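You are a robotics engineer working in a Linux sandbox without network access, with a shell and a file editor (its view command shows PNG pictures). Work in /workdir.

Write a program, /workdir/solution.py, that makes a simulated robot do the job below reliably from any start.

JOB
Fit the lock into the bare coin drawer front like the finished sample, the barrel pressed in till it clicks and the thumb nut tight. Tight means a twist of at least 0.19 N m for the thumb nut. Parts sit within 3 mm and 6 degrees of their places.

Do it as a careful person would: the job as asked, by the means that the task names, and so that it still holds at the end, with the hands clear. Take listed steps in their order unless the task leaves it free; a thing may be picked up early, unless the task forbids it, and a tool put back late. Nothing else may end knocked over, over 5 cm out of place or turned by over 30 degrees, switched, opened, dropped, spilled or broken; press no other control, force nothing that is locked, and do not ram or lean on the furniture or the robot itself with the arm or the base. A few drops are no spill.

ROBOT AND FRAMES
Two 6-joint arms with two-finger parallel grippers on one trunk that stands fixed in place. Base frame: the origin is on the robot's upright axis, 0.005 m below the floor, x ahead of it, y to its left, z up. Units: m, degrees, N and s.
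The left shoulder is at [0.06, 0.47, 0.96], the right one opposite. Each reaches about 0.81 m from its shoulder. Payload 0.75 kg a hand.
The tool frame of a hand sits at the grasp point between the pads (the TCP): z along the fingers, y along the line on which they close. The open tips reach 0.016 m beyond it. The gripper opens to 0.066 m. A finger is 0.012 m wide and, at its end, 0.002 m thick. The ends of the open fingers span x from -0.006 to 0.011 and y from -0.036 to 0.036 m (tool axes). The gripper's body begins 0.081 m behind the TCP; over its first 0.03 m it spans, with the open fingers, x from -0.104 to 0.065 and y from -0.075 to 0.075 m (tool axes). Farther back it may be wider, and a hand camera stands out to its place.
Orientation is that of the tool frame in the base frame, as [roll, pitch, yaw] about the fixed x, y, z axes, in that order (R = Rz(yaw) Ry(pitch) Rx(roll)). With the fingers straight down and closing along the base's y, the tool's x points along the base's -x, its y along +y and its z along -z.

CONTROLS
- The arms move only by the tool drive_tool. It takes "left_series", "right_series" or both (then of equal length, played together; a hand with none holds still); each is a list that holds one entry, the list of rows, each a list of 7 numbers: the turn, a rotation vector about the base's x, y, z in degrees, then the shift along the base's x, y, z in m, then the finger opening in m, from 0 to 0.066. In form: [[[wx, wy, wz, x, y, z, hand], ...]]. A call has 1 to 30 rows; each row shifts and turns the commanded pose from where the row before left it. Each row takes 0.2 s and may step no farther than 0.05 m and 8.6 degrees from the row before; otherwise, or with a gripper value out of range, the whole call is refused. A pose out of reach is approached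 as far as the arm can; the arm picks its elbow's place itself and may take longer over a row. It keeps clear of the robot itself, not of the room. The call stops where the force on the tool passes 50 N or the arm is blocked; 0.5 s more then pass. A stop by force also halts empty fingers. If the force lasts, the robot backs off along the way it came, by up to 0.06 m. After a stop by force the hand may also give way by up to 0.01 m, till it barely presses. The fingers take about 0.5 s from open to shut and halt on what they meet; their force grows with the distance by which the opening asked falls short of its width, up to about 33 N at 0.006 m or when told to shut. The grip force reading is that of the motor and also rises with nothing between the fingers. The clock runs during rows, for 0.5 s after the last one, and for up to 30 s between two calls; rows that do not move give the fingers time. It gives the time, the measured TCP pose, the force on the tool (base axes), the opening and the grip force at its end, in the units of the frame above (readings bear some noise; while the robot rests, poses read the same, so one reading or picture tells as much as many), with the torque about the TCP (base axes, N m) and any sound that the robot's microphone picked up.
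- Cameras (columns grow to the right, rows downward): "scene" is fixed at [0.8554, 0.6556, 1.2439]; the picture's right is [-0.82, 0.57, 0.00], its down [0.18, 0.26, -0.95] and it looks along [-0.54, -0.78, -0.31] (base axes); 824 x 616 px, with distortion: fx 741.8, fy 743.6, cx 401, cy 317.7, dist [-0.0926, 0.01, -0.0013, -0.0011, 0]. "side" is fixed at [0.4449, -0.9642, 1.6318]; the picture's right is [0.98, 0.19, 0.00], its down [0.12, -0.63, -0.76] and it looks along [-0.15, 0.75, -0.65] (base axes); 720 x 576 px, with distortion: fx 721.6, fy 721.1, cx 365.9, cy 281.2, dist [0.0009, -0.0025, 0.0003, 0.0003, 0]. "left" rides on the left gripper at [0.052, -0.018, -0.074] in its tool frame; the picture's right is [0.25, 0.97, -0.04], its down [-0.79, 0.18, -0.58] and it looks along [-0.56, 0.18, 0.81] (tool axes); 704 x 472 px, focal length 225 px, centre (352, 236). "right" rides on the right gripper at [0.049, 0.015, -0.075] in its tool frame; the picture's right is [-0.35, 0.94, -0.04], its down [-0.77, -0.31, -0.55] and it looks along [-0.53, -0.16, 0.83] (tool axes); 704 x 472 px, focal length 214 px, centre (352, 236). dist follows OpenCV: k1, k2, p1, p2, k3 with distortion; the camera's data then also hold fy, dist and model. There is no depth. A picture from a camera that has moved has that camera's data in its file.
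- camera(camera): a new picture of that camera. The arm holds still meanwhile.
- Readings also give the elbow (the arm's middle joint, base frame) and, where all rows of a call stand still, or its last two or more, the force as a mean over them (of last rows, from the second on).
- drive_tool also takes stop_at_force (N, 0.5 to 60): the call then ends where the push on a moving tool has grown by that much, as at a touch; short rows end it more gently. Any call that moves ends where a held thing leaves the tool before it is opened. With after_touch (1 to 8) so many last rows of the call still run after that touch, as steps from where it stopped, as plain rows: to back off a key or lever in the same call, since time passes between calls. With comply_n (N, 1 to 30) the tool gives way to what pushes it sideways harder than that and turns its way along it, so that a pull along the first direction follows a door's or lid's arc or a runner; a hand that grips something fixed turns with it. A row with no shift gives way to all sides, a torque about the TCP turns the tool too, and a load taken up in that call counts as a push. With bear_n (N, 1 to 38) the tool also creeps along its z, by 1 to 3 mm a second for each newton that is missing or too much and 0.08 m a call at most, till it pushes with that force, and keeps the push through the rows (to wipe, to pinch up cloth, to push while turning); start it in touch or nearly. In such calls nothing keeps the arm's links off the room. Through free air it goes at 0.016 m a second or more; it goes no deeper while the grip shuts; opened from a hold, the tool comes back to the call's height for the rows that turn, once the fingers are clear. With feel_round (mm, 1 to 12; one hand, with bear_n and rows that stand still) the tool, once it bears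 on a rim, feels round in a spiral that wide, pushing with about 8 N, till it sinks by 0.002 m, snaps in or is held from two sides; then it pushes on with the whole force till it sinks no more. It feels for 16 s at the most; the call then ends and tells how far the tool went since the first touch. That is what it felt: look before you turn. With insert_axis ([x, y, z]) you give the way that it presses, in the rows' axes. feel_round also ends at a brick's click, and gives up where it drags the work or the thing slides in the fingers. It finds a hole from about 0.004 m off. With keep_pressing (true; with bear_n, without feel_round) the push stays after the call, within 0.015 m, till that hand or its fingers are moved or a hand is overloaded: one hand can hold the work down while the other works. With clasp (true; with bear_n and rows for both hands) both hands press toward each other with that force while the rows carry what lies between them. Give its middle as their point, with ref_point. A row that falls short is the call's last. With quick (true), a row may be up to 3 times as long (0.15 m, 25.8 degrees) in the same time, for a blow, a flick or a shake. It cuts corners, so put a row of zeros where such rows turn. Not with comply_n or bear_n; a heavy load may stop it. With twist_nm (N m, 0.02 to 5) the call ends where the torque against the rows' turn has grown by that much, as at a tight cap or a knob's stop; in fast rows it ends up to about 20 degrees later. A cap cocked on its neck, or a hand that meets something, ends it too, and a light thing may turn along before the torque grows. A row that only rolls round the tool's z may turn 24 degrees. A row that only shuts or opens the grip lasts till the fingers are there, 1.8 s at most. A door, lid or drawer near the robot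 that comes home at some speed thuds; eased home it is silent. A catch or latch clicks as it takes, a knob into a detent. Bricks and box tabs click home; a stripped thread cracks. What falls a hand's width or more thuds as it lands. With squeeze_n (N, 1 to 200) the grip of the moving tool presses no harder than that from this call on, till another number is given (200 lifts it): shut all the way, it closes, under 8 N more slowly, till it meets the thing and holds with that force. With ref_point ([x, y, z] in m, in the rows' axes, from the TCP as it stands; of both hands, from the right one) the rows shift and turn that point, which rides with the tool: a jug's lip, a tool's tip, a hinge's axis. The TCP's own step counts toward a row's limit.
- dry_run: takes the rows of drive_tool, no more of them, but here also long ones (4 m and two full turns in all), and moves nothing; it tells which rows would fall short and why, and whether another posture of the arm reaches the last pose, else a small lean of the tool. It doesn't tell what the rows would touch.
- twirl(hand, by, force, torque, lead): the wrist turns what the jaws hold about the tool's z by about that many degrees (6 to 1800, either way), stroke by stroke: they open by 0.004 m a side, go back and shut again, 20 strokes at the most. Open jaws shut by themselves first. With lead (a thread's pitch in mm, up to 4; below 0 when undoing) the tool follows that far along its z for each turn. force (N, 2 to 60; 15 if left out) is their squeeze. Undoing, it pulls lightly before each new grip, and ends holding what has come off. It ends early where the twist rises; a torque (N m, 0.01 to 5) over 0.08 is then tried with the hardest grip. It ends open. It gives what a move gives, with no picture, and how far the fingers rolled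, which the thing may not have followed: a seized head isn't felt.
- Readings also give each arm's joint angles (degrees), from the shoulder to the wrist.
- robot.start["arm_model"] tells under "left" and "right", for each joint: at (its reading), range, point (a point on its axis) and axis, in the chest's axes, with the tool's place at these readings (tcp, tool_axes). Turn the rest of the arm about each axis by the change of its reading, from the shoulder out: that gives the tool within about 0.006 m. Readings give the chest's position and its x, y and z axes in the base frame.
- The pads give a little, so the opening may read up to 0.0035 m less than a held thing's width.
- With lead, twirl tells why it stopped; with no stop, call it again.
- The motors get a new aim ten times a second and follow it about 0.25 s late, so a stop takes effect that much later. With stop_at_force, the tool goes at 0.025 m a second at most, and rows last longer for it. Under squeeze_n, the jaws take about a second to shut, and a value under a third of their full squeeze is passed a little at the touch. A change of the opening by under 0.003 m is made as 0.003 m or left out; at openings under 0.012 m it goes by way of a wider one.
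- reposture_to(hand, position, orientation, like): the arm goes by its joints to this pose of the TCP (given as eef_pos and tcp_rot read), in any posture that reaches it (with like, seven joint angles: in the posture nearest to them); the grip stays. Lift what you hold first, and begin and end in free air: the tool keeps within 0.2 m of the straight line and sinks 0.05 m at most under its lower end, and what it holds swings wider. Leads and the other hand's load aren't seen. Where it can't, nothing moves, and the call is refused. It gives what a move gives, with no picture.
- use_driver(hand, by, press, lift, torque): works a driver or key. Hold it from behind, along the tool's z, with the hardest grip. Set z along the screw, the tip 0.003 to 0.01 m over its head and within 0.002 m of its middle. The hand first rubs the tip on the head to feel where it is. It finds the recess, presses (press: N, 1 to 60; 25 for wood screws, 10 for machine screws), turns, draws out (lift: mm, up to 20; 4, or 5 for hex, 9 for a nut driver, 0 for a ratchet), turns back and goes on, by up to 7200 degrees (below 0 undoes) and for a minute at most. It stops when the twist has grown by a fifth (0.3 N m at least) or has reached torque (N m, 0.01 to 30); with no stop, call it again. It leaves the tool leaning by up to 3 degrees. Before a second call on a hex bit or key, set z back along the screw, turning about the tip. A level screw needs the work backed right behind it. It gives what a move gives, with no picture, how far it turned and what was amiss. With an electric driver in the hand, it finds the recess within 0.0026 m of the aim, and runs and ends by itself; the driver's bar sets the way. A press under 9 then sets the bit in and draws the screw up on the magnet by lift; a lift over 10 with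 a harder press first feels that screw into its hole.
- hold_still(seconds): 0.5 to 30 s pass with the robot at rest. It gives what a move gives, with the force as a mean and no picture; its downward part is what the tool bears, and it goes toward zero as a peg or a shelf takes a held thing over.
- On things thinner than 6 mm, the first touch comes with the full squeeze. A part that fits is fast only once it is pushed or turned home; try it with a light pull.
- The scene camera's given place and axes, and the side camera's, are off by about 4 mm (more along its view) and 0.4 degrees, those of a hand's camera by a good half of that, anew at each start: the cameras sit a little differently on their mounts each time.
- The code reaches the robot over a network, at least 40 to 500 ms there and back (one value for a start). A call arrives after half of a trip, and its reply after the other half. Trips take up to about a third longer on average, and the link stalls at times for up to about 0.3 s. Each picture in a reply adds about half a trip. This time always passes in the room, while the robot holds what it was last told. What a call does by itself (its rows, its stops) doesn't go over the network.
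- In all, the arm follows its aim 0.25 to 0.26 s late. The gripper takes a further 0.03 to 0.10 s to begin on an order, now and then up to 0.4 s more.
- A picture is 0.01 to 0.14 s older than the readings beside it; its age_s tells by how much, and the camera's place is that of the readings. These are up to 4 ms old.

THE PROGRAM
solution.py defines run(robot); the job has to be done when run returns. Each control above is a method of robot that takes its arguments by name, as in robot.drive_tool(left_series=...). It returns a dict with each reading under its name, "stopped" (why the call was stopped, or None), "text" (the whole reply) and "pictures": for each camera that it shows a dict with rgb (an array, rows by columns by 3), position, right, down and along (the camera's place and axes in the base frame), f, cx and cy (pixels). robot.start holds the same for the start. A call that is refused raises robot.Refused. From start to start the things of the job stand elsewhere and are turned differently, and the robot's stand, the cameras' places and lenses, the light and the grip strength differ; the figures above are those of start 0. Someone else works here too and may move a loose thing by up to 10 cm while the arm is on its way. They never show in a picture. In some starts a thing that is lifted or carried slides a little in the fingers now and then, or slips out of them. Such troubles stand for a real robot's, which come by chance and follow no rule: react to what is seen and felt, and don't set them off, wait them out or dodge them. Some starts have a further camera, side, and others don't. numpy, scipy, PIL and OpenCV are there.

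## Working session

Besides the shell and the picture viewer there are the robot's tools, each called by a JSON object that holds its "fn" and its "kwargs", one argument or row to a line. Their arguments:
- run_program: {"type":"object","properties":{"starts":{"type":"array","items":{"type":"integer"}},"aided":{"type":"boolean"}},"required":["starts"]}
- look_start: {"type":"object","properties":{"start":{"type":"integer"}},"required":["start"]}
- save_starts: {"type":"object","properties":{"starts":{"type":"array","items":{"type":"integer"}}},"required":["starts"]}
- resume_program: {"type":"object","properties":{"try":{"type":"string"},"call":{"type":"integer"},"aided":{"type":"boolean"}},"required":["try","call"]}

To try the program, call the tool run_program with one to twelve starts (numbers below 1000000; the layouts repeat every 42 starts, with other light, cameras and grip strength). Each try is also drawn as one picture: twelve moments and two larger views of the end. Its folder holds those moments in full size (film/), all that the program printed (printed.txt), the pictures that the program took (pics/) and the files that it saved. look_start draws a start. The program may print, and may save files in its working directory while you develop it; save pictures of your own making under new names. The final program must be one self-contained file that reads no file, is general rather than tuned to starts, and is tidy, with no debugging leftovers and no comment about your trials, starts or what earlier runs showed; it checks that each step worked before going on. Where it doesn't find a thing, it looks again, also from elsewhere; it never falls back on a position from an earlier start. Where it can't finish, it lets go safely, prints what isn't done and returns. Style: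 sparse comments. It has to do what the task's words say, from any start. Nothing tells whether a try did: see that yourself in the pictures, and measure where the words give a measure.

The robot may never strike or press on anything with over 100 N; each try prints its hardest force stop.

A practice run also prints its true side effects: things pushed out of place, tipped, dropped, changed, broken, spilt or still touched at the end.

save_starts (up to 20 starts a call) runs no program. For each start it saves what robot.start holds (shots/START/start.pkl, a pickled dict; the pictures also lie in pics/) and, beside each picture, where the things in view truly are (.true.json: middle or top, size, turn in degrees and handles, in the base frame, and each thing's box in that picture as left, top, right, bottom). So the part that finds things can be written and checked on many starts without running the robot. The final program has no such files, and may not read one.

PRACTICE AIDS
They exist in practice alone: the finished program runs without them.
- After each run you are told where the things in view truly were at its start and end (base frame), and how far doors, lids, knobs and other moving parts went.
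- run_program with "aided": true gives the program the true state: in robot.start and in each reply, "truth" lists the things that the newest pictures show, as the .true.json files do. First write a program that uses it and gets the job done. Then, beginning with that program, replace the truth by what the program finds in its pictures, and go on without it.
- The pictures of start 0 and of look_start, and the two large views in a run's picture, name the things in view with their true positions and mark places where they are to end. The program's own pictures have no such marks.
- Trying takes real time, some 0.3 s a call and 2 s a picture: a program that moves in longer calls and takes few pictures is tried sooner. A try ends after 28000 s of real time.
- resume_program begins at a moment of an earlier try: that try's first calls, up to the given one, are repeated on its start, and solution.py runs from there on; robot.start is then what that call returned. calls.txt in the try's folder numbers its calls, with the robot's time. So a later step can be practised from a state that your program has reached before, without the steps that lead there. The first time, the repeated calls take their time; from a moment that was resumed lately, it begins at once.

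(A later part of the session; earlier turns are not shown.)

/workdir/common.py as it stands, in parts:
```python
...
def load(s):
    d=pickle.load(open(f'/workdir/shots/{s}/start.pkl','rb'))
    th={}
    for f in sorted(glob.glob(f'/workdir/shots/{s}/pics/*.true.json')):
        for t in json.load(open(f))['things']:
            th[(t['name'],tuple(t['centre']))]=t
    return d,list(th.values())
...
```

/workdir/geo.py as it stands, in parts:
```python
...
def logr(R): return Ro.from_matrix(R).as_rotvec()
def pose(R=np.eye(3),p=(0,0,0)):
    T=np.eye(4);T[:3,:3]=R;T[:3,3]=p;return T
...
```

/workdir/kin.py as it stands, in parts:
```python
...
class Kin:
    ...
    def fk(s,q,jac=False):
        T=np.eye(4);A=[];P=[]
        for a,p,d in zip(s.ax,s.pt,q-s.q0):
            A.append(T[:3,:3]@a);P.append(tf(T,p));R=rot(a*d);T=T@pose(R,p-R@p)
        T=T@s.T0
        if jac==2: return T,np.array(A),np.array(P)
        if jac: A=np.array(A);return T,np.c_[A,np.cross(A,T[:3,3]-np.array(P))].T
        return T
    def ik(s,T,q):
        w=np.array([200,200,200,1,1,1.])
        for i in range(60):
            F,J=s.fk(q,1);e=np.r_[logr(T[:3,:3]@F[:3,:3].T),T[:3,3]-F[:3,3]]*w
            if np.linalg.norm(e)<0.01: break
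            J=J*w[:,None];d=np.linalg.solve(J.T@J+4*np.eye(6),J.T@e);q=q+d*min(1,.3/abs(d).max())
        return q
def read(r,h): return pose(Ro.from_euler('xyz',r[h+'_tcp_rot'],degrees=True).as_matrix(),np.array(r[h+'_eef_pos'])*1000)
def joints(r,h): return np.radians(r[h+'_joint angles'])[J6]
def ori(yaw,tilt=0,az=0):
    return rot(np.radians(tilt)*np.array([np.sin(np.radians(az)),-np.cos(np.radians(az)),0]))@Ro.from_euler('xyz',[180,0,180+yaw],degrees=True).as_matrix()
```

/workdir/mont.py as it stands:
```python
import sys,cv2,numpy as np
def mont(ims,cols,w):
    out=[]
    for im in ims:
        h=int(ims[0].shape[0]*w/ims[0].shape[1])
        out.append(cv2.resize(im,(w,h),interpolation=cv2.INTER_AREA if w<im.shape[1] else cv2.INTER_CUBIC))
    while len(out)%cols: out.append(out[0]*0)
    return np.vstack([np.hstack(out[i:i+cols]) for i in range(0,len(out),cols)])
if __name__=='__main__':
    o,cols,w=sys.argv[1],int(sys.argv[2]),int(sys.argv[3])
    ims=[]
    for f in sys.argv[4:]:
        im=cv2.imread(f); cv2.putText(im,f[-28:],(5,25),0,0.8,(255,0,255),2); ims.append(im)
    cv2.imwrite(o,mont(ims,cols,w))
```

View /workdir/start0/pics/000_side.png

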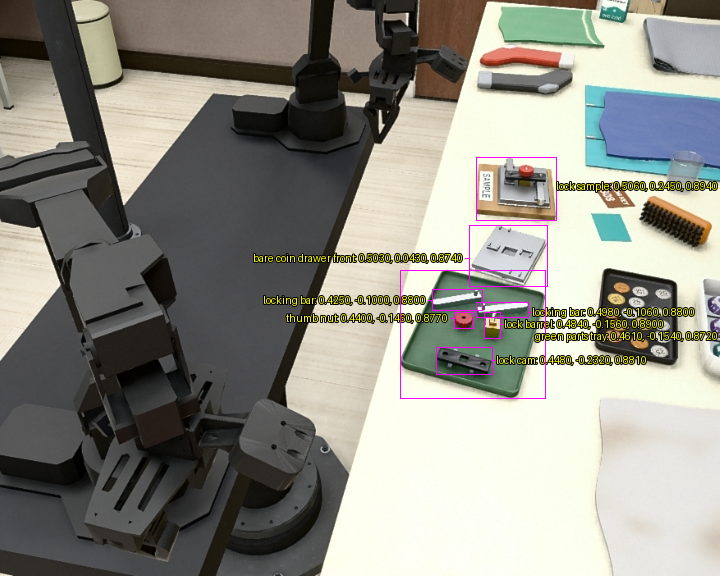

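```bash
cd /workdir && ls runs runs/006_start5/pics | head -90 | tr '\n' ' ' && python -c "
import pickle,cv2,numpy as np
from mont import mont
start,log=pickle.load(open('runs/006_start5/log.pkl','rb'))
p=[e['pic']['rgb'][...,::-1].copy() for e in log if 'pic' in e]
print(len(p))
cv2.imwrite('tmp/a.png',mont([p[0],p[13],p[16],p[21]],2,704))
print(start['arm_model']['left']); print(log[1]['r']['text']); print(log[1]['r'].keys()); print(start['truth'][:2]); print({k:v for k,v in log[1]['pic'].items() if k!='rgb'})
"
```

```text
runs: 004_start19 006_start5 007_start11  runs/006_start5/pics: 000_left.json 000_left.png 000_right.json 000_right.png 000_scene.json 000_scene.png 000_side.json 000_side.png 005_left.json 005_left.png 008_left.json 008_left.png 012_left.json 012_left.png 017_left.json 017_left.png 023_left.json 023_left.png 026_left.json 026_left.png 030_left.json 030_left.png 034_left.json 034_left.png 038_left.json 038_left.png 040_left.json 040_left.png 046_left.json 046_left.png 050_left.json 050_left.png 055_left.json 055_left.png 058_left.json 058_left.png 062_left.json 062_left.png 066_left.json 066_left.png 069_left.json 069_left.png 072_left.json 072_left.png 076_left.json 076_left.png 085_right.json 085_right.png 087_right.json 087_right.png 091_right.json 091_right.png 094_right.json 094_right.png 099_right.json 099_right.png 101_right.json 101_right.png 106_right.json 106_right.png 111_right.json 111_right.png 114_right.json 114_right.png 116_right.json 116_right.png 122_right.json 122_right.png 127_right.json 127_right.png 131_right.json 131_right.png 133_right.json 133_right.png 138_right.json 138_right.png 144_right.json 144_right.png 35
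{'at': [59.98, 11.83, 0.0, 66.9, 0.13, 102.25, 59.73], 'range': [[-175.0, 175.0], [-104.0, 70.0], [0.0, 0.0], [2.0, 178.0], [-175.0, 175.0], [-105.0, 126.0], [-175.0, 175.0]], 'point': [[0.06, 0.47, -0.048], [0.06, 0.47, 0.0], [0.06, 0.47, 0.0], [0.1199, 0.3663, 0.2814], [0.2181, 0.1964, 0.3205], [0.2671, 0.1115, 0.34], [0.266, 0.113, 0.2353]], 'axis': [[0.0, 0.0, -1.0], [0.8659, 0.5003, 0.0], [0.0, 0.0, 0.0], [0.8659, 0.5003, 0.0], [-0.4906, 0.8492, -0.1953], [0.8661, 0.4999, -0.0023], [0.0106, -0.0138, 0.9998]], 'slides': [False, False, False, False, False, False, False], 'tcp': [0.2651, 0.1143, 0.1403], 'tool_axes': [[-0.9999, 0.004, 0.0099], [0.0041, 0.9999, 0.0138], [-0.0098, 0.0138, -0.9999]]}
clock: 11.5
left_eef_pos: [0.4853, 0.1188, 0.9263]
left_tcp_rot: [166.4, 7.7, 12.2]
left_contact_force: [-11.6, 7.7, -2.2]
left_moment: [0.0, -0.12, 0.01]
left_width: 0.066
left_gripper_force: 0.1
left_joint angles: [34.2, 39.1, 0.0, 57.9, 15.1, 78.6, -135.1]
left_elbow: [0.2549, 0.3381, 1.155]
right_eef_pos: [0.3179, -0.7261, 1.0506]
right_tcp_rot: [179.0, -1.3, 179.8]
right_contact_force: [0.2, -3.0, 1.2]
right_moment: [0.15, 0.01, 0.02]
right_width: 0.066
right_gripper_force: 0.1
right_joint angles: [-44.7, 1.8, 0.0, 89.6, -0.2, 90.2, -44.5]
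right_elbow: [0.1092, -0.5189, 1.258]
left joints allow a turn about the tool's z of: [40.0, -310.0]
chest position: [-0.0001, -0.0, 0.9599]
chest axes: [[1.0, 0.0, 0.0], [0.0, 1.0, 0.0], [0.0, 0.0, 1.0]]
dict_keys(['stopped', 'text', 'clock', 'left_eef_pos', 'left_tcp_rot', 'left_contact_force', 'left_moment', 'left_width', 'left_gripper_force', 'left_joint angles', 'left_elbow', 'right_eef_pos', 'right_tcp_rot', 'right_contact_force', 'right_moment', 'right_width', 'right_gripper_force', 'right_joint angles', 'right_elbow', "left joints allow a turn about the tool's z of", 'chest position', 'chest axes', 'truth', 'pictures'])
[{'name': 'bare coin drawer front', 'centre': [0.489, 0.116, 0.859], 'size': [0.127, 0.095, 0.017], 'yaw': -92.0, 'tilt': 0, 'foot_top_z': [0.851, 0.868]}, {'name': 'locking bar', 'centre': [0.472, -0.132, 0.865], 'size': [0.079, 0.012, 0.021], 'yaw': -21.0, 'tilt': 0, 'foot_top_z': [0.855, 0.876]}]
{'position': array([0.5364, 0.1648, 0.9872]), 'right': array([ 0.454 , -0.8549,  0.2511]), 'down': array([-0.6429, -0.1193,  0.7565]), 'along': array([-0.6168, -0.5049, -0.6038]), 'f': 203.1, 'cx': 352.0, 'cy': 236.0, 'age_s': 0.02}
```

View /workdir/tmp/a.png

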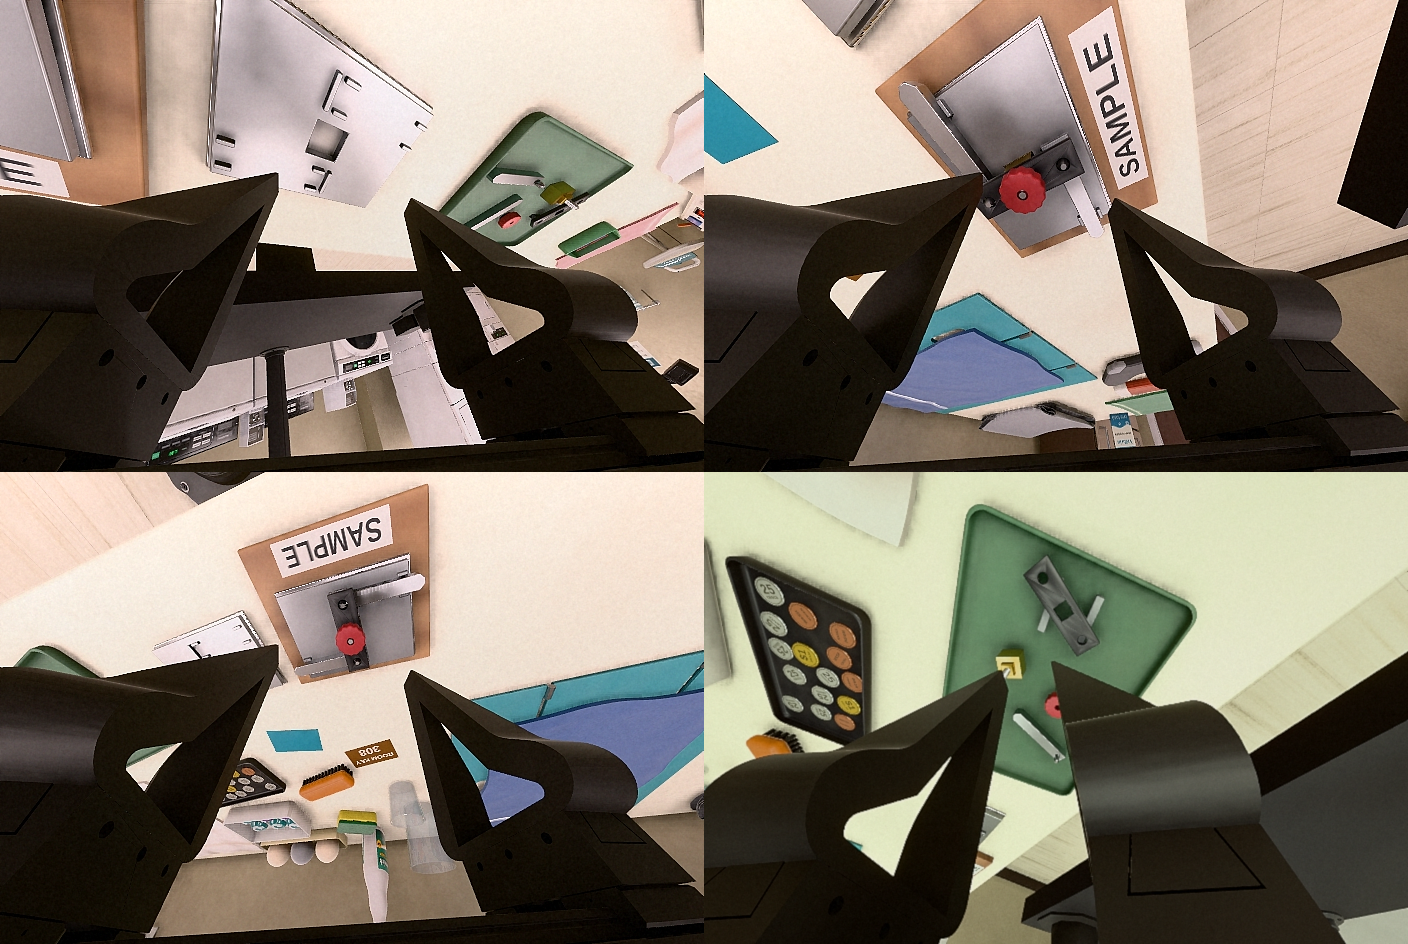

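```bash
cd /workdir && cat > solution.py <<'E'
import sys; sys.path.insert(0,'/workdir')
from kin import *
import pickle,time
def run(robot):
    t0=time.time();log=[];h='left';K=Kin(robot.start,h);S=dict(cmd=K.T0,q=K.q0);rng=np.random.default_rng(1)
    def path(qs,tag):
        rows=[]
        for q in qs:
            T=K.fk(q);rows.append([*np.degrees(logr(T[:3,:3]@S['cmd'][:3,:3].T)),*((T[:3,3]-S['cmd'][:3,3])/1000),.066]);S['cmd']=T;S['q']=q
        for i in range(0,len(rows),30): r=robot.drive_tool(left_series=[[list(map(float,x)) for x in rows[i:i+30]]])
        if r['stopped'] or 'short' in r['text']: print(r['text'][-200:])
        log.append((tag,q,r,time.time()))
    q=K.ik(pose(ori(-60),[480,110,930]),K.q0*[1,1,1,1,1,0]);path([K.q0+(q-K.q0)*t for t in np.arange(1,31)/30],'go')
    for i in range(24):
        path([q+np.radians(rng.uniform(-1,1,6)*[1,0,0,1.5,1.5,2])],'rand')
    for i in range(14):
        g=q+np.radians(rng.uniform(-1,1,6)*[.2,0,0,.4,.4,.5]);b=np.radians([.9,0,0,1.6,1.8,1.8]);path([g-b,g-b,g],'back')
    for i in range(12):
        T=pose(ori(-60),[480,110,930]+rng.uniform(-2,2,3));g=K.ik(T,q);T[2,3]+=30;u=K.ik(T,q);b=np.radians([.9,0,0,1.6,0,1.8])
        path([u-b,u-b]+[u+(g-u)*t for t in (.25,.5,.75,1)],'peck')
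    for i in range(14): path([S['q']+np.radians([0,.2,0,0,0,0])],'shoulder')
    for i in range(16): path([q+np.radians(rng.uniform(-1,1,6)*[0,2.5,0,0,0,0])+np.radians(rng.uniform(-1,1)*np.array([0,-1.5,3,0,-1.5,0]))]*2,'big')
    pickle.dump((robot.start,log),open('log.pkl','wb'));print(t0%1e4,time.time()%1e4,log[-1][2]['clock'])
E
```

```text
(no output)
```

{"fn": "run_program", "kwargs": {
  "starts": [5,11,19],
  "aided": true
}}

```text
start 5: the program crashed; ended at 85 s after 66 calls; force stops 0; side effects: none; picture: runs/008_start5/film.png
truly, at the start (base frame, m): bare coin drawer front middle [0.489, 0.116, 0.859], turned -92.0 degrees; locking bar middle [0.472, -0.132, 0.865], turned -21.0 degrees; locking bar middle [0.524, -0.095, 0.865], turned 103.0 degrees; lock cam middle [0.515, -0.262, 0.866], turned -116.0 degrees; lock barrel middle [0.533, -0.198, 0.875], turned 32.0 degrees; thumb nut middle [0.475, -0.181, 0.862], turned -61.0 degrees; lock sample middle [0.481, 0.285, 0.879], turned -96.0 degrees; green parts tray middle [0.498, -0.175, 0.858], turned -83.0 degrees
truly, at the end (base frame, m): bare coin drawer front middle [0.489, 0.116, 0.859], turned -92.0 degrees; locking bar middle [0.472, -0.132, 0.865], turned -21.0 degrees; locking bar middle [0.524, -0.095, 0.865], turned 103.0 degrees; lock cam middle [0.515, -0.262, 0.866], turned -116.0 degrees; lock barrel middle [0.533, -0.198, 0.875], turned 32.0 degrees; thumb nut middle [0.475, -0.181, 0.862], turned -61.0 degrees; lock sample middle [0.481, 0.285, 0.879], turned -96.0 degrees; room key card middle [0.646, 0.127, 0.851], turned 73.0 degrees; laundry token middle [0.688, -0.002, 0.856], turned -178.0 degrees; dollar coin middle [0.683, -0.036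, 0.856], turned 125.0 degrees; quarter coin middle [0.716, -0.002, 0.856], turned 103.0 degrees; laundry token middle [0.679, -0.075, 0.856], turned 110.0 degrees; room key card middle [0.725, 0.238, 0.851], turned -86.0 degrees; quarter coin middle [0.713, -0.033, 0.856], turned 18.0 degrees; lint brush middle [0.762, 0.133, 0.867], turned 105.0 degrees; quarter coin middle [0.706, -0.065, 0.856], turned 140.0 degrees
Traceback (most recent call last):
  File "solution.py", line 22, in run
    for i in range(16): path([q+np.radians(rng.uniform(-1,1,6)*[0,2.5,0,0,0,0])+np.radians(rng.uniform(-1,1)*np.array([0,-1.5,3,0,-1.5,0]))]*2,'big')
                        ~~~~^^^^^^^^^^^^^^^^^^^^^^^^^^^^^^^^^^^^^^^^^^^^^^^^^^^^^^^^^^^^^^^^^^^^^^^^^^^^^^^^^^^^^^^^^^^^^^^^^^^^^^^^^^^^^^^^^^^^^^^^^
  File "solution.py", line 10, in path
    for i in range(0,len(rows),30): r=robot.drive_tool(left_series=[[list(map(float,x)) for x in rows[i:i+30]]])
                                      ~~~~~~~~~~~~~~~~^^^^^^^^^^^^^^^^^^^^^^^^^^^^^^^^^^^^^^^^^^^^^^^^^^^^^^^^^^
Refused: row 1 steps farther than a row can; nothing moved

start 11: the program crashed; ended at 91 s after 66 calls; force stops 0; side effects: none; picture: runs/008_start11/film.png
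truly, at the start (base frame, m): bare coin drawer front middle [0.46, 0.164, 0.871], turned -78.0 degrees; locking bar middle [0.428, 0.001, 0.877], turned -139.0 degrees; locking bar middle [0.482, -0.024, 0.877], turned 8.0 degrees; lock cam middle [0.424, -0.141, 0.878], turned -104.0 degrees; lock barrel middle [0.463, -0.068, 0.886], turned 27.0 degrees; thumb nut middle [0.415, -0.072, 0.874], turned -137.0 degrees; green parts tray middle [0.436, -0.067, 0.87], turned -100.0 degrees; lock sample middle [0.485, 0.354, 0.89], turned -91.0 degrees; room key card middle [0.616, 0.221, 0.864], turned -66.0 degrees; laundry token middle [0.629, -0.036, 0.868], turned 93.0 degrees; laundry token middle [0.628, 0.018, 0.868], turned 99.0 degrees
truly, at the end (base frame, m): bare coin drawer front middle [0.375, 0.157, 0.871], turned -78.0 degrees; locking bar middle [0.428, 0.001, 0.877], turned -139.0 degrees; locking bar middle [0.482, -0.024, 0.877], turned 8.0 degrees; lock cam middle [0.424, -0.141, 0.878], turned -104.0 degrees; lock barrel middle [0.463, -0.068, 0.886], turned 27.0 degrees; thumb nut middle [0.415, -0.072, 0.874], turned -137.0 degrees; dollar coin middle [0.64, 0.054, 0.868], turned 114.0 degrees; room key card middle [0.616, 0.221, 0.864], turned -66.0 degrees; laundry token middle [0.651, 0.086, 0.868], turned 171.0 degrees; laundry token middle [0.628, 0.018, 0.868], turned 99.0 degrees; green parts tray middle [0.436, -0.067, 0.87], turned -100.0 degrees; quarter coin middle [0.658, 0.022, 0.868], turned 129.0 degrees; laundry token middle [0.638, -0.009, 0.868], turned -120.0 degrees; quarter coin middle [0.671, 0.051, 0.868], turned 6.0 degrees; quarter coin middle [0.68, 0.081, 0.868], turned 92.0 degrees; coin tray middle [0.668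, 0.021, 0.87], turned 83.0 degrees
Traceback (most recent call last):
  File "solution.py", line 22, in run
    for i in range(16): path([q+np.radians(rng.uniform(-1,1,6)*[0,2.5,0,0,0,0])+np.radians(rng.uniform(-1,1)*np.array([0,-1.5,3,0,-1.5,0]))]*2,'big')
                        ~~~~^^^^^^^^^^^^^^^^^^^^^^^^^^^^^^^^^^^^^^^^^^^^^^^^^^^^^^^^^^^^^^^^^^^^^^^^^^^^^^^^^^^^^^^^^^^^^^^^^^^^^^^^^^^^^^^^^^^^^^^^^
  File "solution.py", line 10, in path
    for i in range(0,len(rows),30): r=robot.drive_tool(left_series=[[list(map(float,x)) for x in rows[i:i+30]]])
                                      ~~~~~~~~~~~~~~~~^^^^^^^^^^^^^^^^^^^^^^^^^^^^^^^^^^^^^^^^^^^^^^^^^^^^^^^^^^
Refused: row 1 steps farther than a row can; nothing moved

start 19: the program crashed; ended at 83 s after 66 calls; force stops 0; side effects: none; picture: runs/008_start19/film.png
truly, at the start (base frame, m): bare coin drawer front middle [0.407, 0.121, 0.862], turned -97.0 degrees; locking bar middle [0.38, -0.125, 0.868], turned 115.0 degrees; locking bar middle [0.431, -0.123, 0.868], turned 139.0 degrees; lock cam middle [0.397, -0.246, 0.867], turned 78.0 degrees; lock barrel middle [0.445, -0.176, 0.877], turned 139.0 degrees; thumb nut middle [0.349, -0.155, 0.864], turned 98.0 degrees; green parts tray middle [0.398, -0.161, 0.859], turned -94.0 degrees; lock sample middle [0.433, 0.341, 0.882], turned -96.0 degrees; laundry token middle [0.575, -0.12, 0.858], turned 86.0 degrees; laundry token middle [0.58, -0.067, 0.858], turned 91.0 degrees; laundry token middle [0.588, -0.094, 0.858], turned -128.0 degrees; dollar coin middle [0.597, -0.034, 0.858], turned 106.0 degrees; laundry token middle [0.613, -0.132, 0.858], turned -59.0 degrees; quarter coin middle [0.612, -0.067, 0.858],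 turned 121.0 degrees; coin tray middle [0.623, -0.07, 0.86], turned 75.0 degrees; laundry token middle [0.612, -0.005, 0.858], turned 163.0 degrees
truly, at the end (base frame, m): bare coin drawer front middle [0.38, 0.057, 0.862], turned -97.0 degrees; locking bar middle [0.38, -0.125, 0.868], turned 115.0 degrees; locking bar middle [0.431, -0.123, 0.868], turned 139.0 degrees; lock cam middle [0.397, -0.246, 0.867], turned 78.0 degrees; lock barrel middle [0.445, -0.176, 0.877], turned 139.0 degrees; thumb nut middle [0.349, -0.155, 0.864], turned 98.0 degrees; room key card middle [0.594, 0.143, 0.853], turned -136.0 degrees; laundry token middle [0.612, -0.005, 0.858], turned 163.0 degrees; dollar coin middle [0.597, -0.034, 0.858], turned 106.0 degrees; quarter coin middle [0.641, -0.014, 0.858], turned 84.0 degrees; laundry token middle [0.58, -0.067, 0.858], turned 91.0 degrees; quarter coin middle [0.629, -0.041, 0.858], turned -1.0 degrees; lint brush middle [0.688, 0.17, 0.872], turned 125.0 degrees; quarter coin middle [0.612, -0.067, 0.858], turned 121.0 degrees; lock sample middle [0.433, 0.341, 0.882], turned -96.0 degrees; coin tray middle [0.623, -0.07, 0.86], turned 75.0 degrees
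Traceback (most recent call last):
  File "solution.py", line 22, in run
    for i in range(16): path([q+np.radians(rng.uniform(-1,1,6)*[0,2.5,0,0,0,0])+np.radians(rng.uniform(-1,1)*np.array([0,-1.5,3,0,-1.5,0]))]*2,'big')
                        ~~~~^^^^^^^^^^^^^^^^^^^^^^^^^^^^^^^^^^^^^^^^^^^^^^^^^^^^^^^^^^^^^^^^^^^^^^^^^^^^^^^^^^^^^^^^^^^^^^^^^^^^^^^^^^^^^^^^^^^^^^^^^
  File "solution.py", line 10, in path
    for i in range(0,len(rows),30): r=robot.drive_tool(left_series=[[list(map(float,x)) for x in rows[i:i+30]]])
                                      ~~~~~~~~~~~~~~~~^^^^^^^^^^^^^^^^^^^^^^^^^^^^^^^^^^^^^^^^^^^^^^^^^^^^^^^^^^
Refused: row 1 steps farther than a row can; nothing moved
```

```bash
cd /workdir && ls -l --time-style=full-iso runs/008_start*/ | cut -c30- && head -c 600 runs/008_start5/calls.txt; python - <<'E'
s=open('solution.py').read()
s=s.replace("    for i in range(16): path([q+np.radians(rng.uniform(-1,1,6)*[0,2.5,0,0,0,0])+np.radians(rng.uniform(-1,1)*np.array([0,-1.5,3,0,-1.5,0]))]*2,'big')","    for i in range(16): g=q+np.radians(rng.uniform(-1,1,6)*[0,2.5,0,0,0,0])+np.radians(rng.uniform(-1,1)*np.array([0,-1.5,3,0,-1.5,0]));path([(g+S['q'])/2,g],'big')")
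open('solution.py','w').write(s)
E
```

```text
352 1970-01-01 00:00:00.000000000 +0000 calls.txt
096 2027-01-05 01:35:41.372466192 +0000 film
832 1970-01-01 00:00:00.000000000 +0000 film.png
096 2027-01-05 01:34:39.254847016 +0000 pics
107 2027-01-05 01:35:35.620465949 +0000 printed.txt
549 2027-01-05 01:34:38.862950366 +0000 solution.py



352 1970-01-01 00:00:00.000000000 +0000 calls.txt
096 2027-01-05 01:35:35.840465958 +0000 film
552 1970-01-01 00:00:00.000000000 +0000 film.png
096 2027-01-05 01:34:39.757285576 +0000 pics
107 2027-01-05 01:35:30.492465733 +0000 printed.txt
549 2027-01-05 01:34:39.365810806 +0000 solution.py



352 1970-01-01 00:00:00.000000000 +0000 calls.txt
096 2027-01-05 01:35:37.856466043 +0000 film
100 1970-01-01 00:00:00.000000000 +0000 film.png
096 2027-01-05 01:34:40.342375034 +0000 pics
107 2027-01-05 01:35:32.588465821 +0000 printed.txt
549 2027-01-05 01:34:39.965739145 +0000 solution.py
1 6.7 s drive_tool
2 7.6 s drive_tool
3 8.5 s drive_tool
4 9.5 s drive_tool
5 10.4 s drive_tool
6 11.3 s drive_tool
7 12.2 s drive_tool
8 13.2 s drive_tool
9 14.1 s drive_tool
10 15.0 s drive_tool
11 16.1 s drive_tool
12 17.1 s drive_tool
13 18.0 s drive_tool
14 18.9 s drive_tool
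15 19.9 s drive_tool
16 20.9 s drive_tool
17 21.8 s drive_tool
18 22.7 s drive_tool
19 23.8 s drive_tool
20 24.8 s drive_tool
21 25.8 s drive_tool
22 26.7 s drive_tool
23 27.6 s drive_tool
24 28.5 s drive_tool
25 29.4 s drive_tool
26 30.8 s drive_tool
27 32.2 s drive_tool
28 33.5 s drive_tool
29 34.9 s drive_tool
30 3
```

{"fn": "run_program", "kwargs": {
  "starts": [5,19],
  "aided": true
}}

```text
start 5: the program ran to its end; ended at 103 s after 81 calls; force stops 0; side effects: none; picture: runs/009_start5/film.png
truly, at the start (base frame, m): bare coin drawer front middle [0.489, 0.116, 0.859], turned -92.0 degrees; locking bar middle [0.472, -0.132, 0.865], turned -21.0 degrees; locking bar middle [0.524, -0.095, 0.865], turned 103.0 degrees; lock cam middle [0.515, -0.262, 0.866], turned -116.0 degrees; lock barrel middle [0.533, -0.198, 0.875], turned 32.0 degrees; thumb nut middle [0.475, -0.181, 0.862], turned -61.0 degrees; lock sample middle [0.481, 0.285, 0.879], turned -96.0 degrees; green parts tray middle [0.498, -0.175, 0.858], turned -83.0 degrees
truly, at the end (base frame, m): bare coin drawer front middle [0.416, 0.06, 0.859], turned -91.0 degrees; locking bar middle [0.472, -0.132, 0.865], turned -21.0 degrees; locking bar middle [0.524, -0.095, 0.865], turned 103.0 degrees; lock cam middle [0.515, -0.262, 0.866], turned -116.0 degrees; lock barrel middle [0.533, -0.198, 0.875], turned 32.0 degrees; thumb nut middle [0.475, -0.181, 0.862], turned -61.0 degrees; lock sample middle [0.481, 0.285, 0.879], turned -96.0 degrees; room key card middle [0.646, 0.127, 0.851], turned 73.0 degrees; laundry token middle [0.688, -0.002, 0.856], turned -178.0 degrees; dollar coin middle [0.683, -0.036, 0.856], turned 125.0 degrees; quarter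 coin middle [0.716, -0.002, 0.856], turned 103.0 degrees; laundry token middle [0.679, -0.075, 0.856], turned 110.0 degrees; quarter coin middle [0.713, -0.033, 0.856], turned 18.0 degrees; room key card middle [0.725, 0.238, 0.851], turned -86.0 degrees; lint brush middle [0.762, 0.133, 0.867], turned 105.0 degrees; quarter coin middle [0.706, -0.065, 0.856], turned 140.0 degrees
2970.344404935837 3034.1384608745575 102.5

start 19: the program ran to its end; ended at 101 s after 81 calls; force stops 0; side effects: none; picture: runs/009_start19/film.png
truly, at the start (base frame, m): bare coin drawer front middle [0.407, 0.121, 0.862], turned -97.0 degrees; locking bar middle [0.38, -0.125, 0.868], turned 115.0 degrees; locking bar middle [0.431, -0.123, 0.868], turned 139.0 degrees; lock cam middle [0.397, -0.246, 0.867], turned 78.0 degrees; lock barrel middle [0.445, -0.176, 0.877], turned 139.0 degrees; thumb nut middle [0.349, -0.155, 0.864], turned 98.0 degrees; green parts tray middle [0.398, -0.161, 0.859], turned -94.0 degrees; lock sample middle [0.433, 0.341, 0.882], turned -96.0 degrees; laundry token middle [0.575, -0.12, 0.858], turned 86.0 degrees; laundry token middle [0.58, -0.067, 0.858], turned 91.0 degrees; laundry token middle [0.588, -0.094, 0.858], turned -128.0 degrees; dollar coin middle [0.597, -0.034, 0.858], turned 106.0 degrees; laundry token middle [0.613, -0.132, 0.858], turned -59.0 degrees; quarter coin middle [0.612, -0.067, 0.858], turned 121.0 degrees; coin tray middle [0.623, -0.07, 0.86], turned 75.0 degrees; laundry token middle [0.612, -0.005, 0.858], turned 163.0 degrees
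truly, at the end (base frame, m): bare coin drawer front middle [0.407, 0.121, 0.862], turned -97.0 degrees; locking bar middle [0.38, -0.125, 0.868], turned 115.0 degrees; locking bar middle [0.431, -0.123, 0.868], turned 139.0 degrees; lock cam middle [0.397, -0.246, 0.867], turned 78.0 degrees; lock barrel middle [0.445, -0.176, 0.877], turned 139.0 degrees; thumb nut middle [0.349, -0.155, 0.864], turned 98.0 degrees; room key card middle [0.594, 0.143, 0.853], turned -136.0 degrees; laundry token middle [0.612, -0.005, 0.858], turned 163.0 degrees; dollar coin middle [0.597, -0.034, 0.858], turned 106.0 degrees; quarter coin middle [0.641, -0.014, 0.858], turned 84.0 degrees; laundry token middle [0.58, -0.067, 0.858], turned 91.0 degrees; quarter coin middle [0.629, -0.041, 0.858], turned -1.0 degrees; lint brush middle [0.688, 0.17, 0.872], turned 125.0 degrees; quarter coin middle [0.612, -0.067, 0.858], turned 121.0 degrees; lock sample middle [0.433, 0.341, 0.882], turned -96.0 degrees; coin tray middle [0.623, -0.07, 0.86], turned 75.0 degrees
2969.0525913238525 3029.7052829265594 100.6
```

```bash
cd /workdir
cat > t10.py <<'E'
from kin import *
import pickle
np.set_printoptions(precision=2,suppress=True,linewidth=200,sign=' ',floatmode='fixed')
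for f in ('009_start5','009_start19'):
    st,log=pickle.load(open(f'runs/{f}/log.pkl','rb'));K=Kin(st,'left');prev=K.q0;print(f);D={}
    for tag,q,r,t in log:
        a=K.ik(read(r,'left'),q);D.setdefault(tag,[]).append((np.degrees(q-prev),np.degrees(a-q),read(r,'left')[:3,3]-K.fk(q)[:3,3],np.degrees(a-joints(r,'left')),K.fk(a,1)[1].T@np.r_[r['left_moment'],np.array(r['left_contact_force'])/1000]));prev=a
    D={k:np.array(v) for k,v in D.items()}
    for j in (0,3,4,5):
        o=np.argsort(D['rand'][:,0,j]);print(j,D['rand'][o,0,j]);print(' ',D['rand'][o,1,j])
    for j in (1,2):
        o=np.argsort(D['big'][:,0,j]);print(j,D['big'][o,0,j]);print(' ',D['big'][o,1,j])
    for k in ('back','peck'): print(k,D[k][:,1].mean(0),D[k][:,1].std(0),D[k][:,2].mean(0),D[k][:,2].std(0))
    print('sh',D['shoulder'][:,1,1]);A=np.concatenate(list(D.values()));print('ik-joints',A[:,3].mean(0),A[:,3].std(0))
    print('gain',[np.polyfit(np.radians(A[:,1,j]),A[:,4,j],1).round(1) for j in range(6)])
E
python t10.py
```

```text
009_start5Traceback (most recent call last):
  File "/workdir/t10.py", line 8, in <module>
    D={k:np.array(v) for k,v in D.items()}
         ~~~~~~~~^^^
ValueError: setting an array element with a sequence. The requested array has an inhomogeneous shape after 2 dimensions. The detected shape was (1, 5) + inhomogeneous part.
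```

```bash
cd /workdir && sed -i "s/read(r,'left')\[:3,3\]-K.fk(q)\[:3,3\]/np.r_[read(r,'left')[:3,3]-K.fk(q)[:3,3],0,0,0]/" t10.py && python t10.py
```

```text
009_start5
0 [-0.64 -0.62 -0.57 -0.52 -0.49 -0.47 -0.09 -0.08  0.04  0.11  0.15  0.27  0.37  0.38  0.42  0.44  0.55  0.72  0.98  1.47  1.70  1.79  1.92  2.23]
  [-0.39 -0.51 -0.36 -0.39 -0.33 -0.29 -0.37 -0.40 -0.19 -0.53 -0.34 -0.37 -0.35 -0.39 -0.38 -0.43 -0.56 -0.51 -0.52 -0.40 -0.37 -0.40 -0.46 -0.49]
3 [-3.70 -3.54 -2.94 -2.08 -2.05 -1.84 -1.74 -1.40 -1.34 -1.27 -1.16 -1.06 -1.03 -0.56 -0.55 -0.49 -0.01  0.02  0.04  0.17  0.18  0.45  0.45  0.70]
  [ 1.26  1.15  1.16  1.06  1.27  1.28  1.46  1.28  1.05  1.26  1.17  1.05  1.01  0.97  0.72  1.03  0.86  0.82  0.78  1.03  0.79  0.79  0.94  0.90]
4 [-2.61 -2.52 -2.17 -1.82 -1.73 -1.71 -1.55 -1.40 -1.34 -1.21 -1.18 -1.14 -0.98 -0.84 -0.57 -0.51 -0.42 -0.28  0.03  0.12  0.30  0.50  0.59  0.80]
  [ 1.27  1.57  1.25  0.64  0.86  0.81  0.80  1.29  1.22  0.77  1.27  1.05  0.95  0.96  0.56  0.75  0.55  0.37  0.66  0.51  0.56  1.06  0.56  0.45]
5 [-2.73 -2.54 -0.87 -0.81 -0.76 -0.55 -0.32 -0.27 -0.11 -0.07  0.02  0.04  0.16  0.41  0.48  0.67  0.68  0.81  0.87  0.91  1.96  2.09  2.56  2.67]
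  [-0.26 -0.05  0.05 -0.00 -0.29 -0.40 -0.25 -0.22 -0.21 -0.03 -0.30 -0.29 -0.23 -0.45 -0.49 -0.39 -0.22 -0.34 -0.59 -0.63 -0.41 -0.29 -0.20 -0.47]
1 [-4.89 -4.24 -4.21 -3.79 -2.75 -1.95 -1.63 -1.43 -1.34 -1.09 -0.70  0.36  0.81  2.18  2.24  2.70]
  [ 2.11  1.87  1.83  2.20  1.75  1.73  1.72  1.35  1.05  1.15  0.63  0.71 -0.07 -0.01 -0.05 -0.02]
2 [-2.86 -2.76 -1.36 -1.31 -0.96 -0.70 -0.69  0.39  0.80  0.87  1.53  2.15  2.87  3.07  3.49  4.55]
  [-0.85 -1.02  0.22 -0.13 -0.54  0.16  0.03 -0.26 -0.62 -0.43 -0.64 -0.84 -0.46 -0.68 -1.26 -1.54]
back [-0.48  0.44 -0.35  0.83  0.72 -0.60] [ 0.08  0.08  0.25  0.13  0.25  0.17] [ 0.01  2.34 -2.35  0.00  0.00  0.00] [ 0.54  0.69  0.74  0.00  0.00  0.00]
peck [-0.42  1.26 -0.87  0.83  1.16 -0.37] [ 0.09  0.36  0.32  0.13  0.24  0.11] [-0.57  2.00 -7.55  0.00  0.00  0.00] [ 0.50  0.66  3.81  0.00  0.00  0.00]
sh [ 0.56  0.38  0.29  0.05 -0.17  0.28  0.14 -0.01  0.29  0.13 -0.00  0.11 -0.14 -0.20]
ik-joints [-0.03  0.01 -0.07  0.02  0.01  0.05] [ 0.03  0.05  0.09  0.04  0.07  0.04]
gain [array([ 8.40,  0.00]), array([-44.00,   0.30]), array([ 230.80,    1.60]), array([ 8.60, -0.20]), array([-12.30,   0.20]), array([ 1.00,  0.00])]
009_start19
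0 [-0.80 -0.71 -0.68 -0.64 -0.55 -0.46 -0.45  0.03  0.03  0.05  0.07  0.18  0.29  0.35  0.43  0.49  0.65  0.77  0.89  1.50  1.76  1.86  1.97  2.05]
  [-0.44 -0.39 -0.32 -0.25 -0.29 -0.12 -0.35 -0.37 -0.25 -0.29 -0.27 -0.26 -0.31 -0.28 -0.49 -0.50 -0.61 -0.64 -0.44 -0.44 -0.25 -0.48 -0.51 -0.10]
3 [-3.71 -3.63 -3.00 -2.07 -2.01 -1.55 -1.50 -1.34 -1.29 -1.25 -1.24 -1.14 -0.91 -0.72 -0.71 -0.50 -0.20  0.07  0.08  0.09  0.10  0.32  0.41  0.89]
  [ 1.20  1.37  1.25  1.24  1.27  1.27  1.24  1.24  1.24  1.18  1.23  1.19  1.08  0.82  0.66  0.81  0.97  0.94  0.77  0.76  0.69  0.86  0.94  0.86]
4 [-2.87 -2.53 -2.11 -1.90 -1.68 -1.56 -1.49 -1.32 -1.22 -1.22 -1.13 -0.87 -0.72 -0.63 -0.55 -0.00  0.07  0.15  0.20  0.24  0.28  0.31  0.53  1.10]
  [ 1.26  0.52  0.95  0.79  1.02  0.71  0.83  1.25  1.12  1.15  0.90  1.16  0.81  0.82  0.82  0.72  0.67  0.34  0.22  0.71  0.22  0.29  0.24  0.60]
5 [-2.82 -2.46 -0.94 -0.53 -0.51 -0.39 -0.35 -0.20 -0.14 -0.00  0.01  0.02  0.29  0.32  0.45  0.73  0.79  0.81  0.90  0.95  1.98  2.26  2.32  2.36]
  [ 0.32  0.13 -0.25 -0.21 -0.15 -0.05 -0.33 -0.05 -0.06 -0.27 -0.42 -0.25 -0.31 -0.21 -0.38 -0.77 -0.34 -0.55 -0.62 -0.52 -0.32 -0.37 -0.70 -0.37]
1 [-4.77 -4.22 -3.89 -3.63 -2.45 -2.36 -1.54 -1.26 -1.26 -1.19 -0.32  0.33  1.53  1.59  2.22  2.99]
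  [ 1.96  2.36  2.48  2.03  1.90  1.85  1.33  1.06  1.17  1.08  0.24  0.56 -0.10 -0.20 -0.83 -0.34]
2 [-3.10 -2.99 -1.77 -1.41 -1.17 -0.81 -0.68 -0.65 -0.43  0.80  0.85  1.83  2.07  2.45  3.93  4.33]
  [-0.80 -0.85 -0.98 -0.11  0.50  0.44  0.61  0.03  0.11  0.92 -0.31  0.58 -1.39 -0.59 -0.55 -0.83]
back [-0.37  0.46  0.15  0.74  0.42 -0.35] [ 0.08  0.11  0.53  0.13  0.34  0.17] [-1.06  2.24 -5.17  0.00  0.00  0.00] [ 0.85  0.80  2.94  0.00  0.00  0.00]
peck [-0.39  0.95 -0.05  0.80  0.74 -0.37] [ 0.10  0.31  0.39  0.11  0.27  0.06] [-1.67  2.66 -8.85  0.00  0.00  0.00] [ 0.69  0.61  3.70  0.00  0.00  0.00]
sh [ 0.73  0.57  0.37  0.15 -0.01 -0.34  0.00 -0.19  0.04 -0.15 -0.33 -0.24 -0.09 -0.22]
ik-joints [ 0.01 -0.02  0.06 -0.00 -0.03 -0.04] [ 0.03  0.06  0.10  0.04  0.07  0.04]
gain [array([ 35.80,   0.30]), array([-3.60,  0.00]), array([11.00, -0.20]), array([17.80, -0.30]), array([60.20, -0.90]), array([ 1.00,  0.00])]
```

```bash
cd /workdir && cat > t11.py <<'E'
from kin import *
import pickle
np.set_printoptions(precision=1,suppress=True,linewidth=250,floatmode='fixed')
for f in ('009_start5','009_start19'):
    st,log=pickle.load(open(f'runs/{f}/log.pkl','rb'));K=Kin(st,'left')
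    E=np.array([np.r_[np.degrees(K.ik(read(r,'left'),q)-q),read(r,'left')[2,3]-K.fk(q)[2,3],K.fk(q,1)[1].T@np.r_[r['left_moment'],np.array(r['left_contact_force'])/1000],r['left_contact_force'][2]] for tag,q,r,t in log])
    for n,j in (('sh',1),('el',2),('z',6),('tsh',8),('tel',9),('fz',13)): print(n,' '.join('%.1f'%a for a in E[10:51,j]))
E
python t11.py
```

```text
sh 0.4 0.4 0.4 0.4 0.4 0.4 0.4 0.4 0.5 0.4 0.3 0.5 0.5 0.4 0.4 0.4 0.4 0.3 0.4 0.4 0.4 0.5 0.4 0.4 0.4 0.5 0.6 0.6 0.5 0.8 0.9 1.1 1.3 1.5 0.9 1.5 1.6 1.9 1.3 1.5 0.8
el -0.3 -0.2 -0.3 -0.4 -0.3 -0.1 -0.1 -0.2 -0.3 0.0 0.1 -0.1 -0.2 -0.0 0.0 0.2 -0.2 -0.0 -0.3 -0.1 -0.2 -0.5 -0.3 -0.5 -0.4 -0.6 -0.6 -0.8 -0.5 -0.7 -0.7 -0.7 -0.8 -1.0 -1.1 -1.4 -1.1 -0.9 -0.6 -0.2 -1.3
z -2.1 -2.0 -2.3 -2.5 -2.4 -3.5 -3.2 -3.0 -3.0 -4.1 -3.8 -3.8 -3.5 -3.7 -4.0 -4.5 -2.7 -3.0 -2.5 -2.8 -2.6 -2.0 -1.9 -1.5 -1.7 -1.9 -1.9 -1.9 -1.9 -3.7 -4.7 -6.7 -8.0 -9.4 -3.4 -7.5 -9.6 -13.3 -9.9 -13.8 -0.7
tsh -0.3 -0.6 0.1 -0.7 -1.3 0.1 1.6 -0.3 -0.4 -0.9 1.2 -1.4 2.0 -0.4 -0.5 0.6 -0.5 0.5 0.3 0.6 1.2 2.2 2.3 -1.8 1.3 -1.1 0.0 -0.6 0.9 -2.2 -1.3 -1.6 -1.2 -1.2 -1.6 -1.7 -1.5 -1.1 -1.8 -1.0 -2.2
tel -0.2 -0.8 1.3 -1.0 -2.2 0.5 3.4 -0.3 -0.7 -1.0 2.1 -2.1 3.5 -0.4 0.1 1.2 -0.5 1.0 0.5 1.1 3.0 4.3 4.1 -2.1 2.8 -1.8 0.4 -1.2 2.0 -3.1 -2.7 -3.6 -3.6 -3.7 -2.6 -3.9 -4.1 -4.5 -4.3 -4.2 -2.7
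fz 0.1 0.9 0.6 0.7 1.9 -0.1 -2.4 0.3 1.0 1.9 -2.2 2.5 -2.9 0.3 1.2 -1.3 0.6 -1.1 -0.8 -1.2 -1.8 -3.3 -3.7 2.5 -2.0 1.3 -0.4 0.6 -1.5 3.7 2.1 2.5 1.6 1.7 2.6 2.7 2.2 1.2 2.7 1.1 3.8
sh 0.3 0.3 0.4 0.3 0.4 0.4 0.3 0.4 0.3 0.3 0.3 0.4 0.4 0.4 0.4 0.4 0.3 0.4 0.3 0.4 0.4 0.3 0.4 0.4 0.5 0.6 0.6 0.6 0.6 0.8 0.6 0.6 0.9 1.2 0.5 0.8 1.3 1.6 1.0 1.2 1.0
el 0.3 -0.0 -0.3 0.1 0.0 -0.2 0.1 0.3 0.4 0.1 0.2 -0.1 0.2 0.6 0.4 -0.2 0.0 0.0 0.8 1.0 0.2 0.2 -0.1 -0.4 -1.0 -0.1 0.9 0.4 0.5 -0.1 -0.2 -0.4 -0.6 0.1 0.5 -0.3 0.4 -0.6 0.1 0.6 -0.1
z -4.8 -2.6 -2.7 -3.0 -4.2 -3.2 -3.4 -4.8 -4.4 -3.8 -4.1 -3.6 -5.1 -6.8 -6.0 -3.2 -3.3 -4.0 -7.7 -8.9 -4.7 -4.3 -3.1 -1.3 0.1 -5.8 -10.7 -7.7 -7.8 -7.3 -4.4 -3.4 -5.6 -11.6 -7.5 -5.8 -14.5 -11.6 -10.6 -15.2 -8.8
tsh 1.1 1.6 1.2 -0.9 1.7 -0.9 0.6 0.8 1.7 0.1 -1.1 0.1 -1.3 1.5 -0.1 0.5 -0.3 -0.9 -0.9 1.5 -0.8 1.3 1.6 -0.3 -0.8 -1.0 1.5 1.1 -1.1 -1.9 -1.4 -1.6 -0.9 -0.8 -1.6 -1.0 -0.9 -0.8 -1.2 -0.4 -1.0
tel 1.7 3.2 1.9 -1.4 3.0 -1.1 1.2 1.2 2.7 0.5 -1.9 0.5 -2.0 2.0 -0.7 1.0 -0.2 -1.2 -2.3 1.5 -1.9 2.4 3.1 0.6 -1.0 -2.1 1.1 1.0 -2.6 -3.1 -2.3 -2.0 -2.5 -3.3 -2.7 -1.9 -3.9 -3.4 -3.8 -3.8 -3.0
fz -1.9 -2.6 -1.4 1.2 -2.8 1.8 -0.5 -1.7 -2.6 0.3 1.2 0.3 2.3 -2.7 0.3 -0.6 0.2 1.0 0.7 -2.8 0.9 -2.1 -2.6 0.3 1.0 1.1 -3.0 -2.1 1.1 3.2 2.5 2.9 1.4 0.9 2.7 1.8 1.0 0.9 1.5 0.1 1.4
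```

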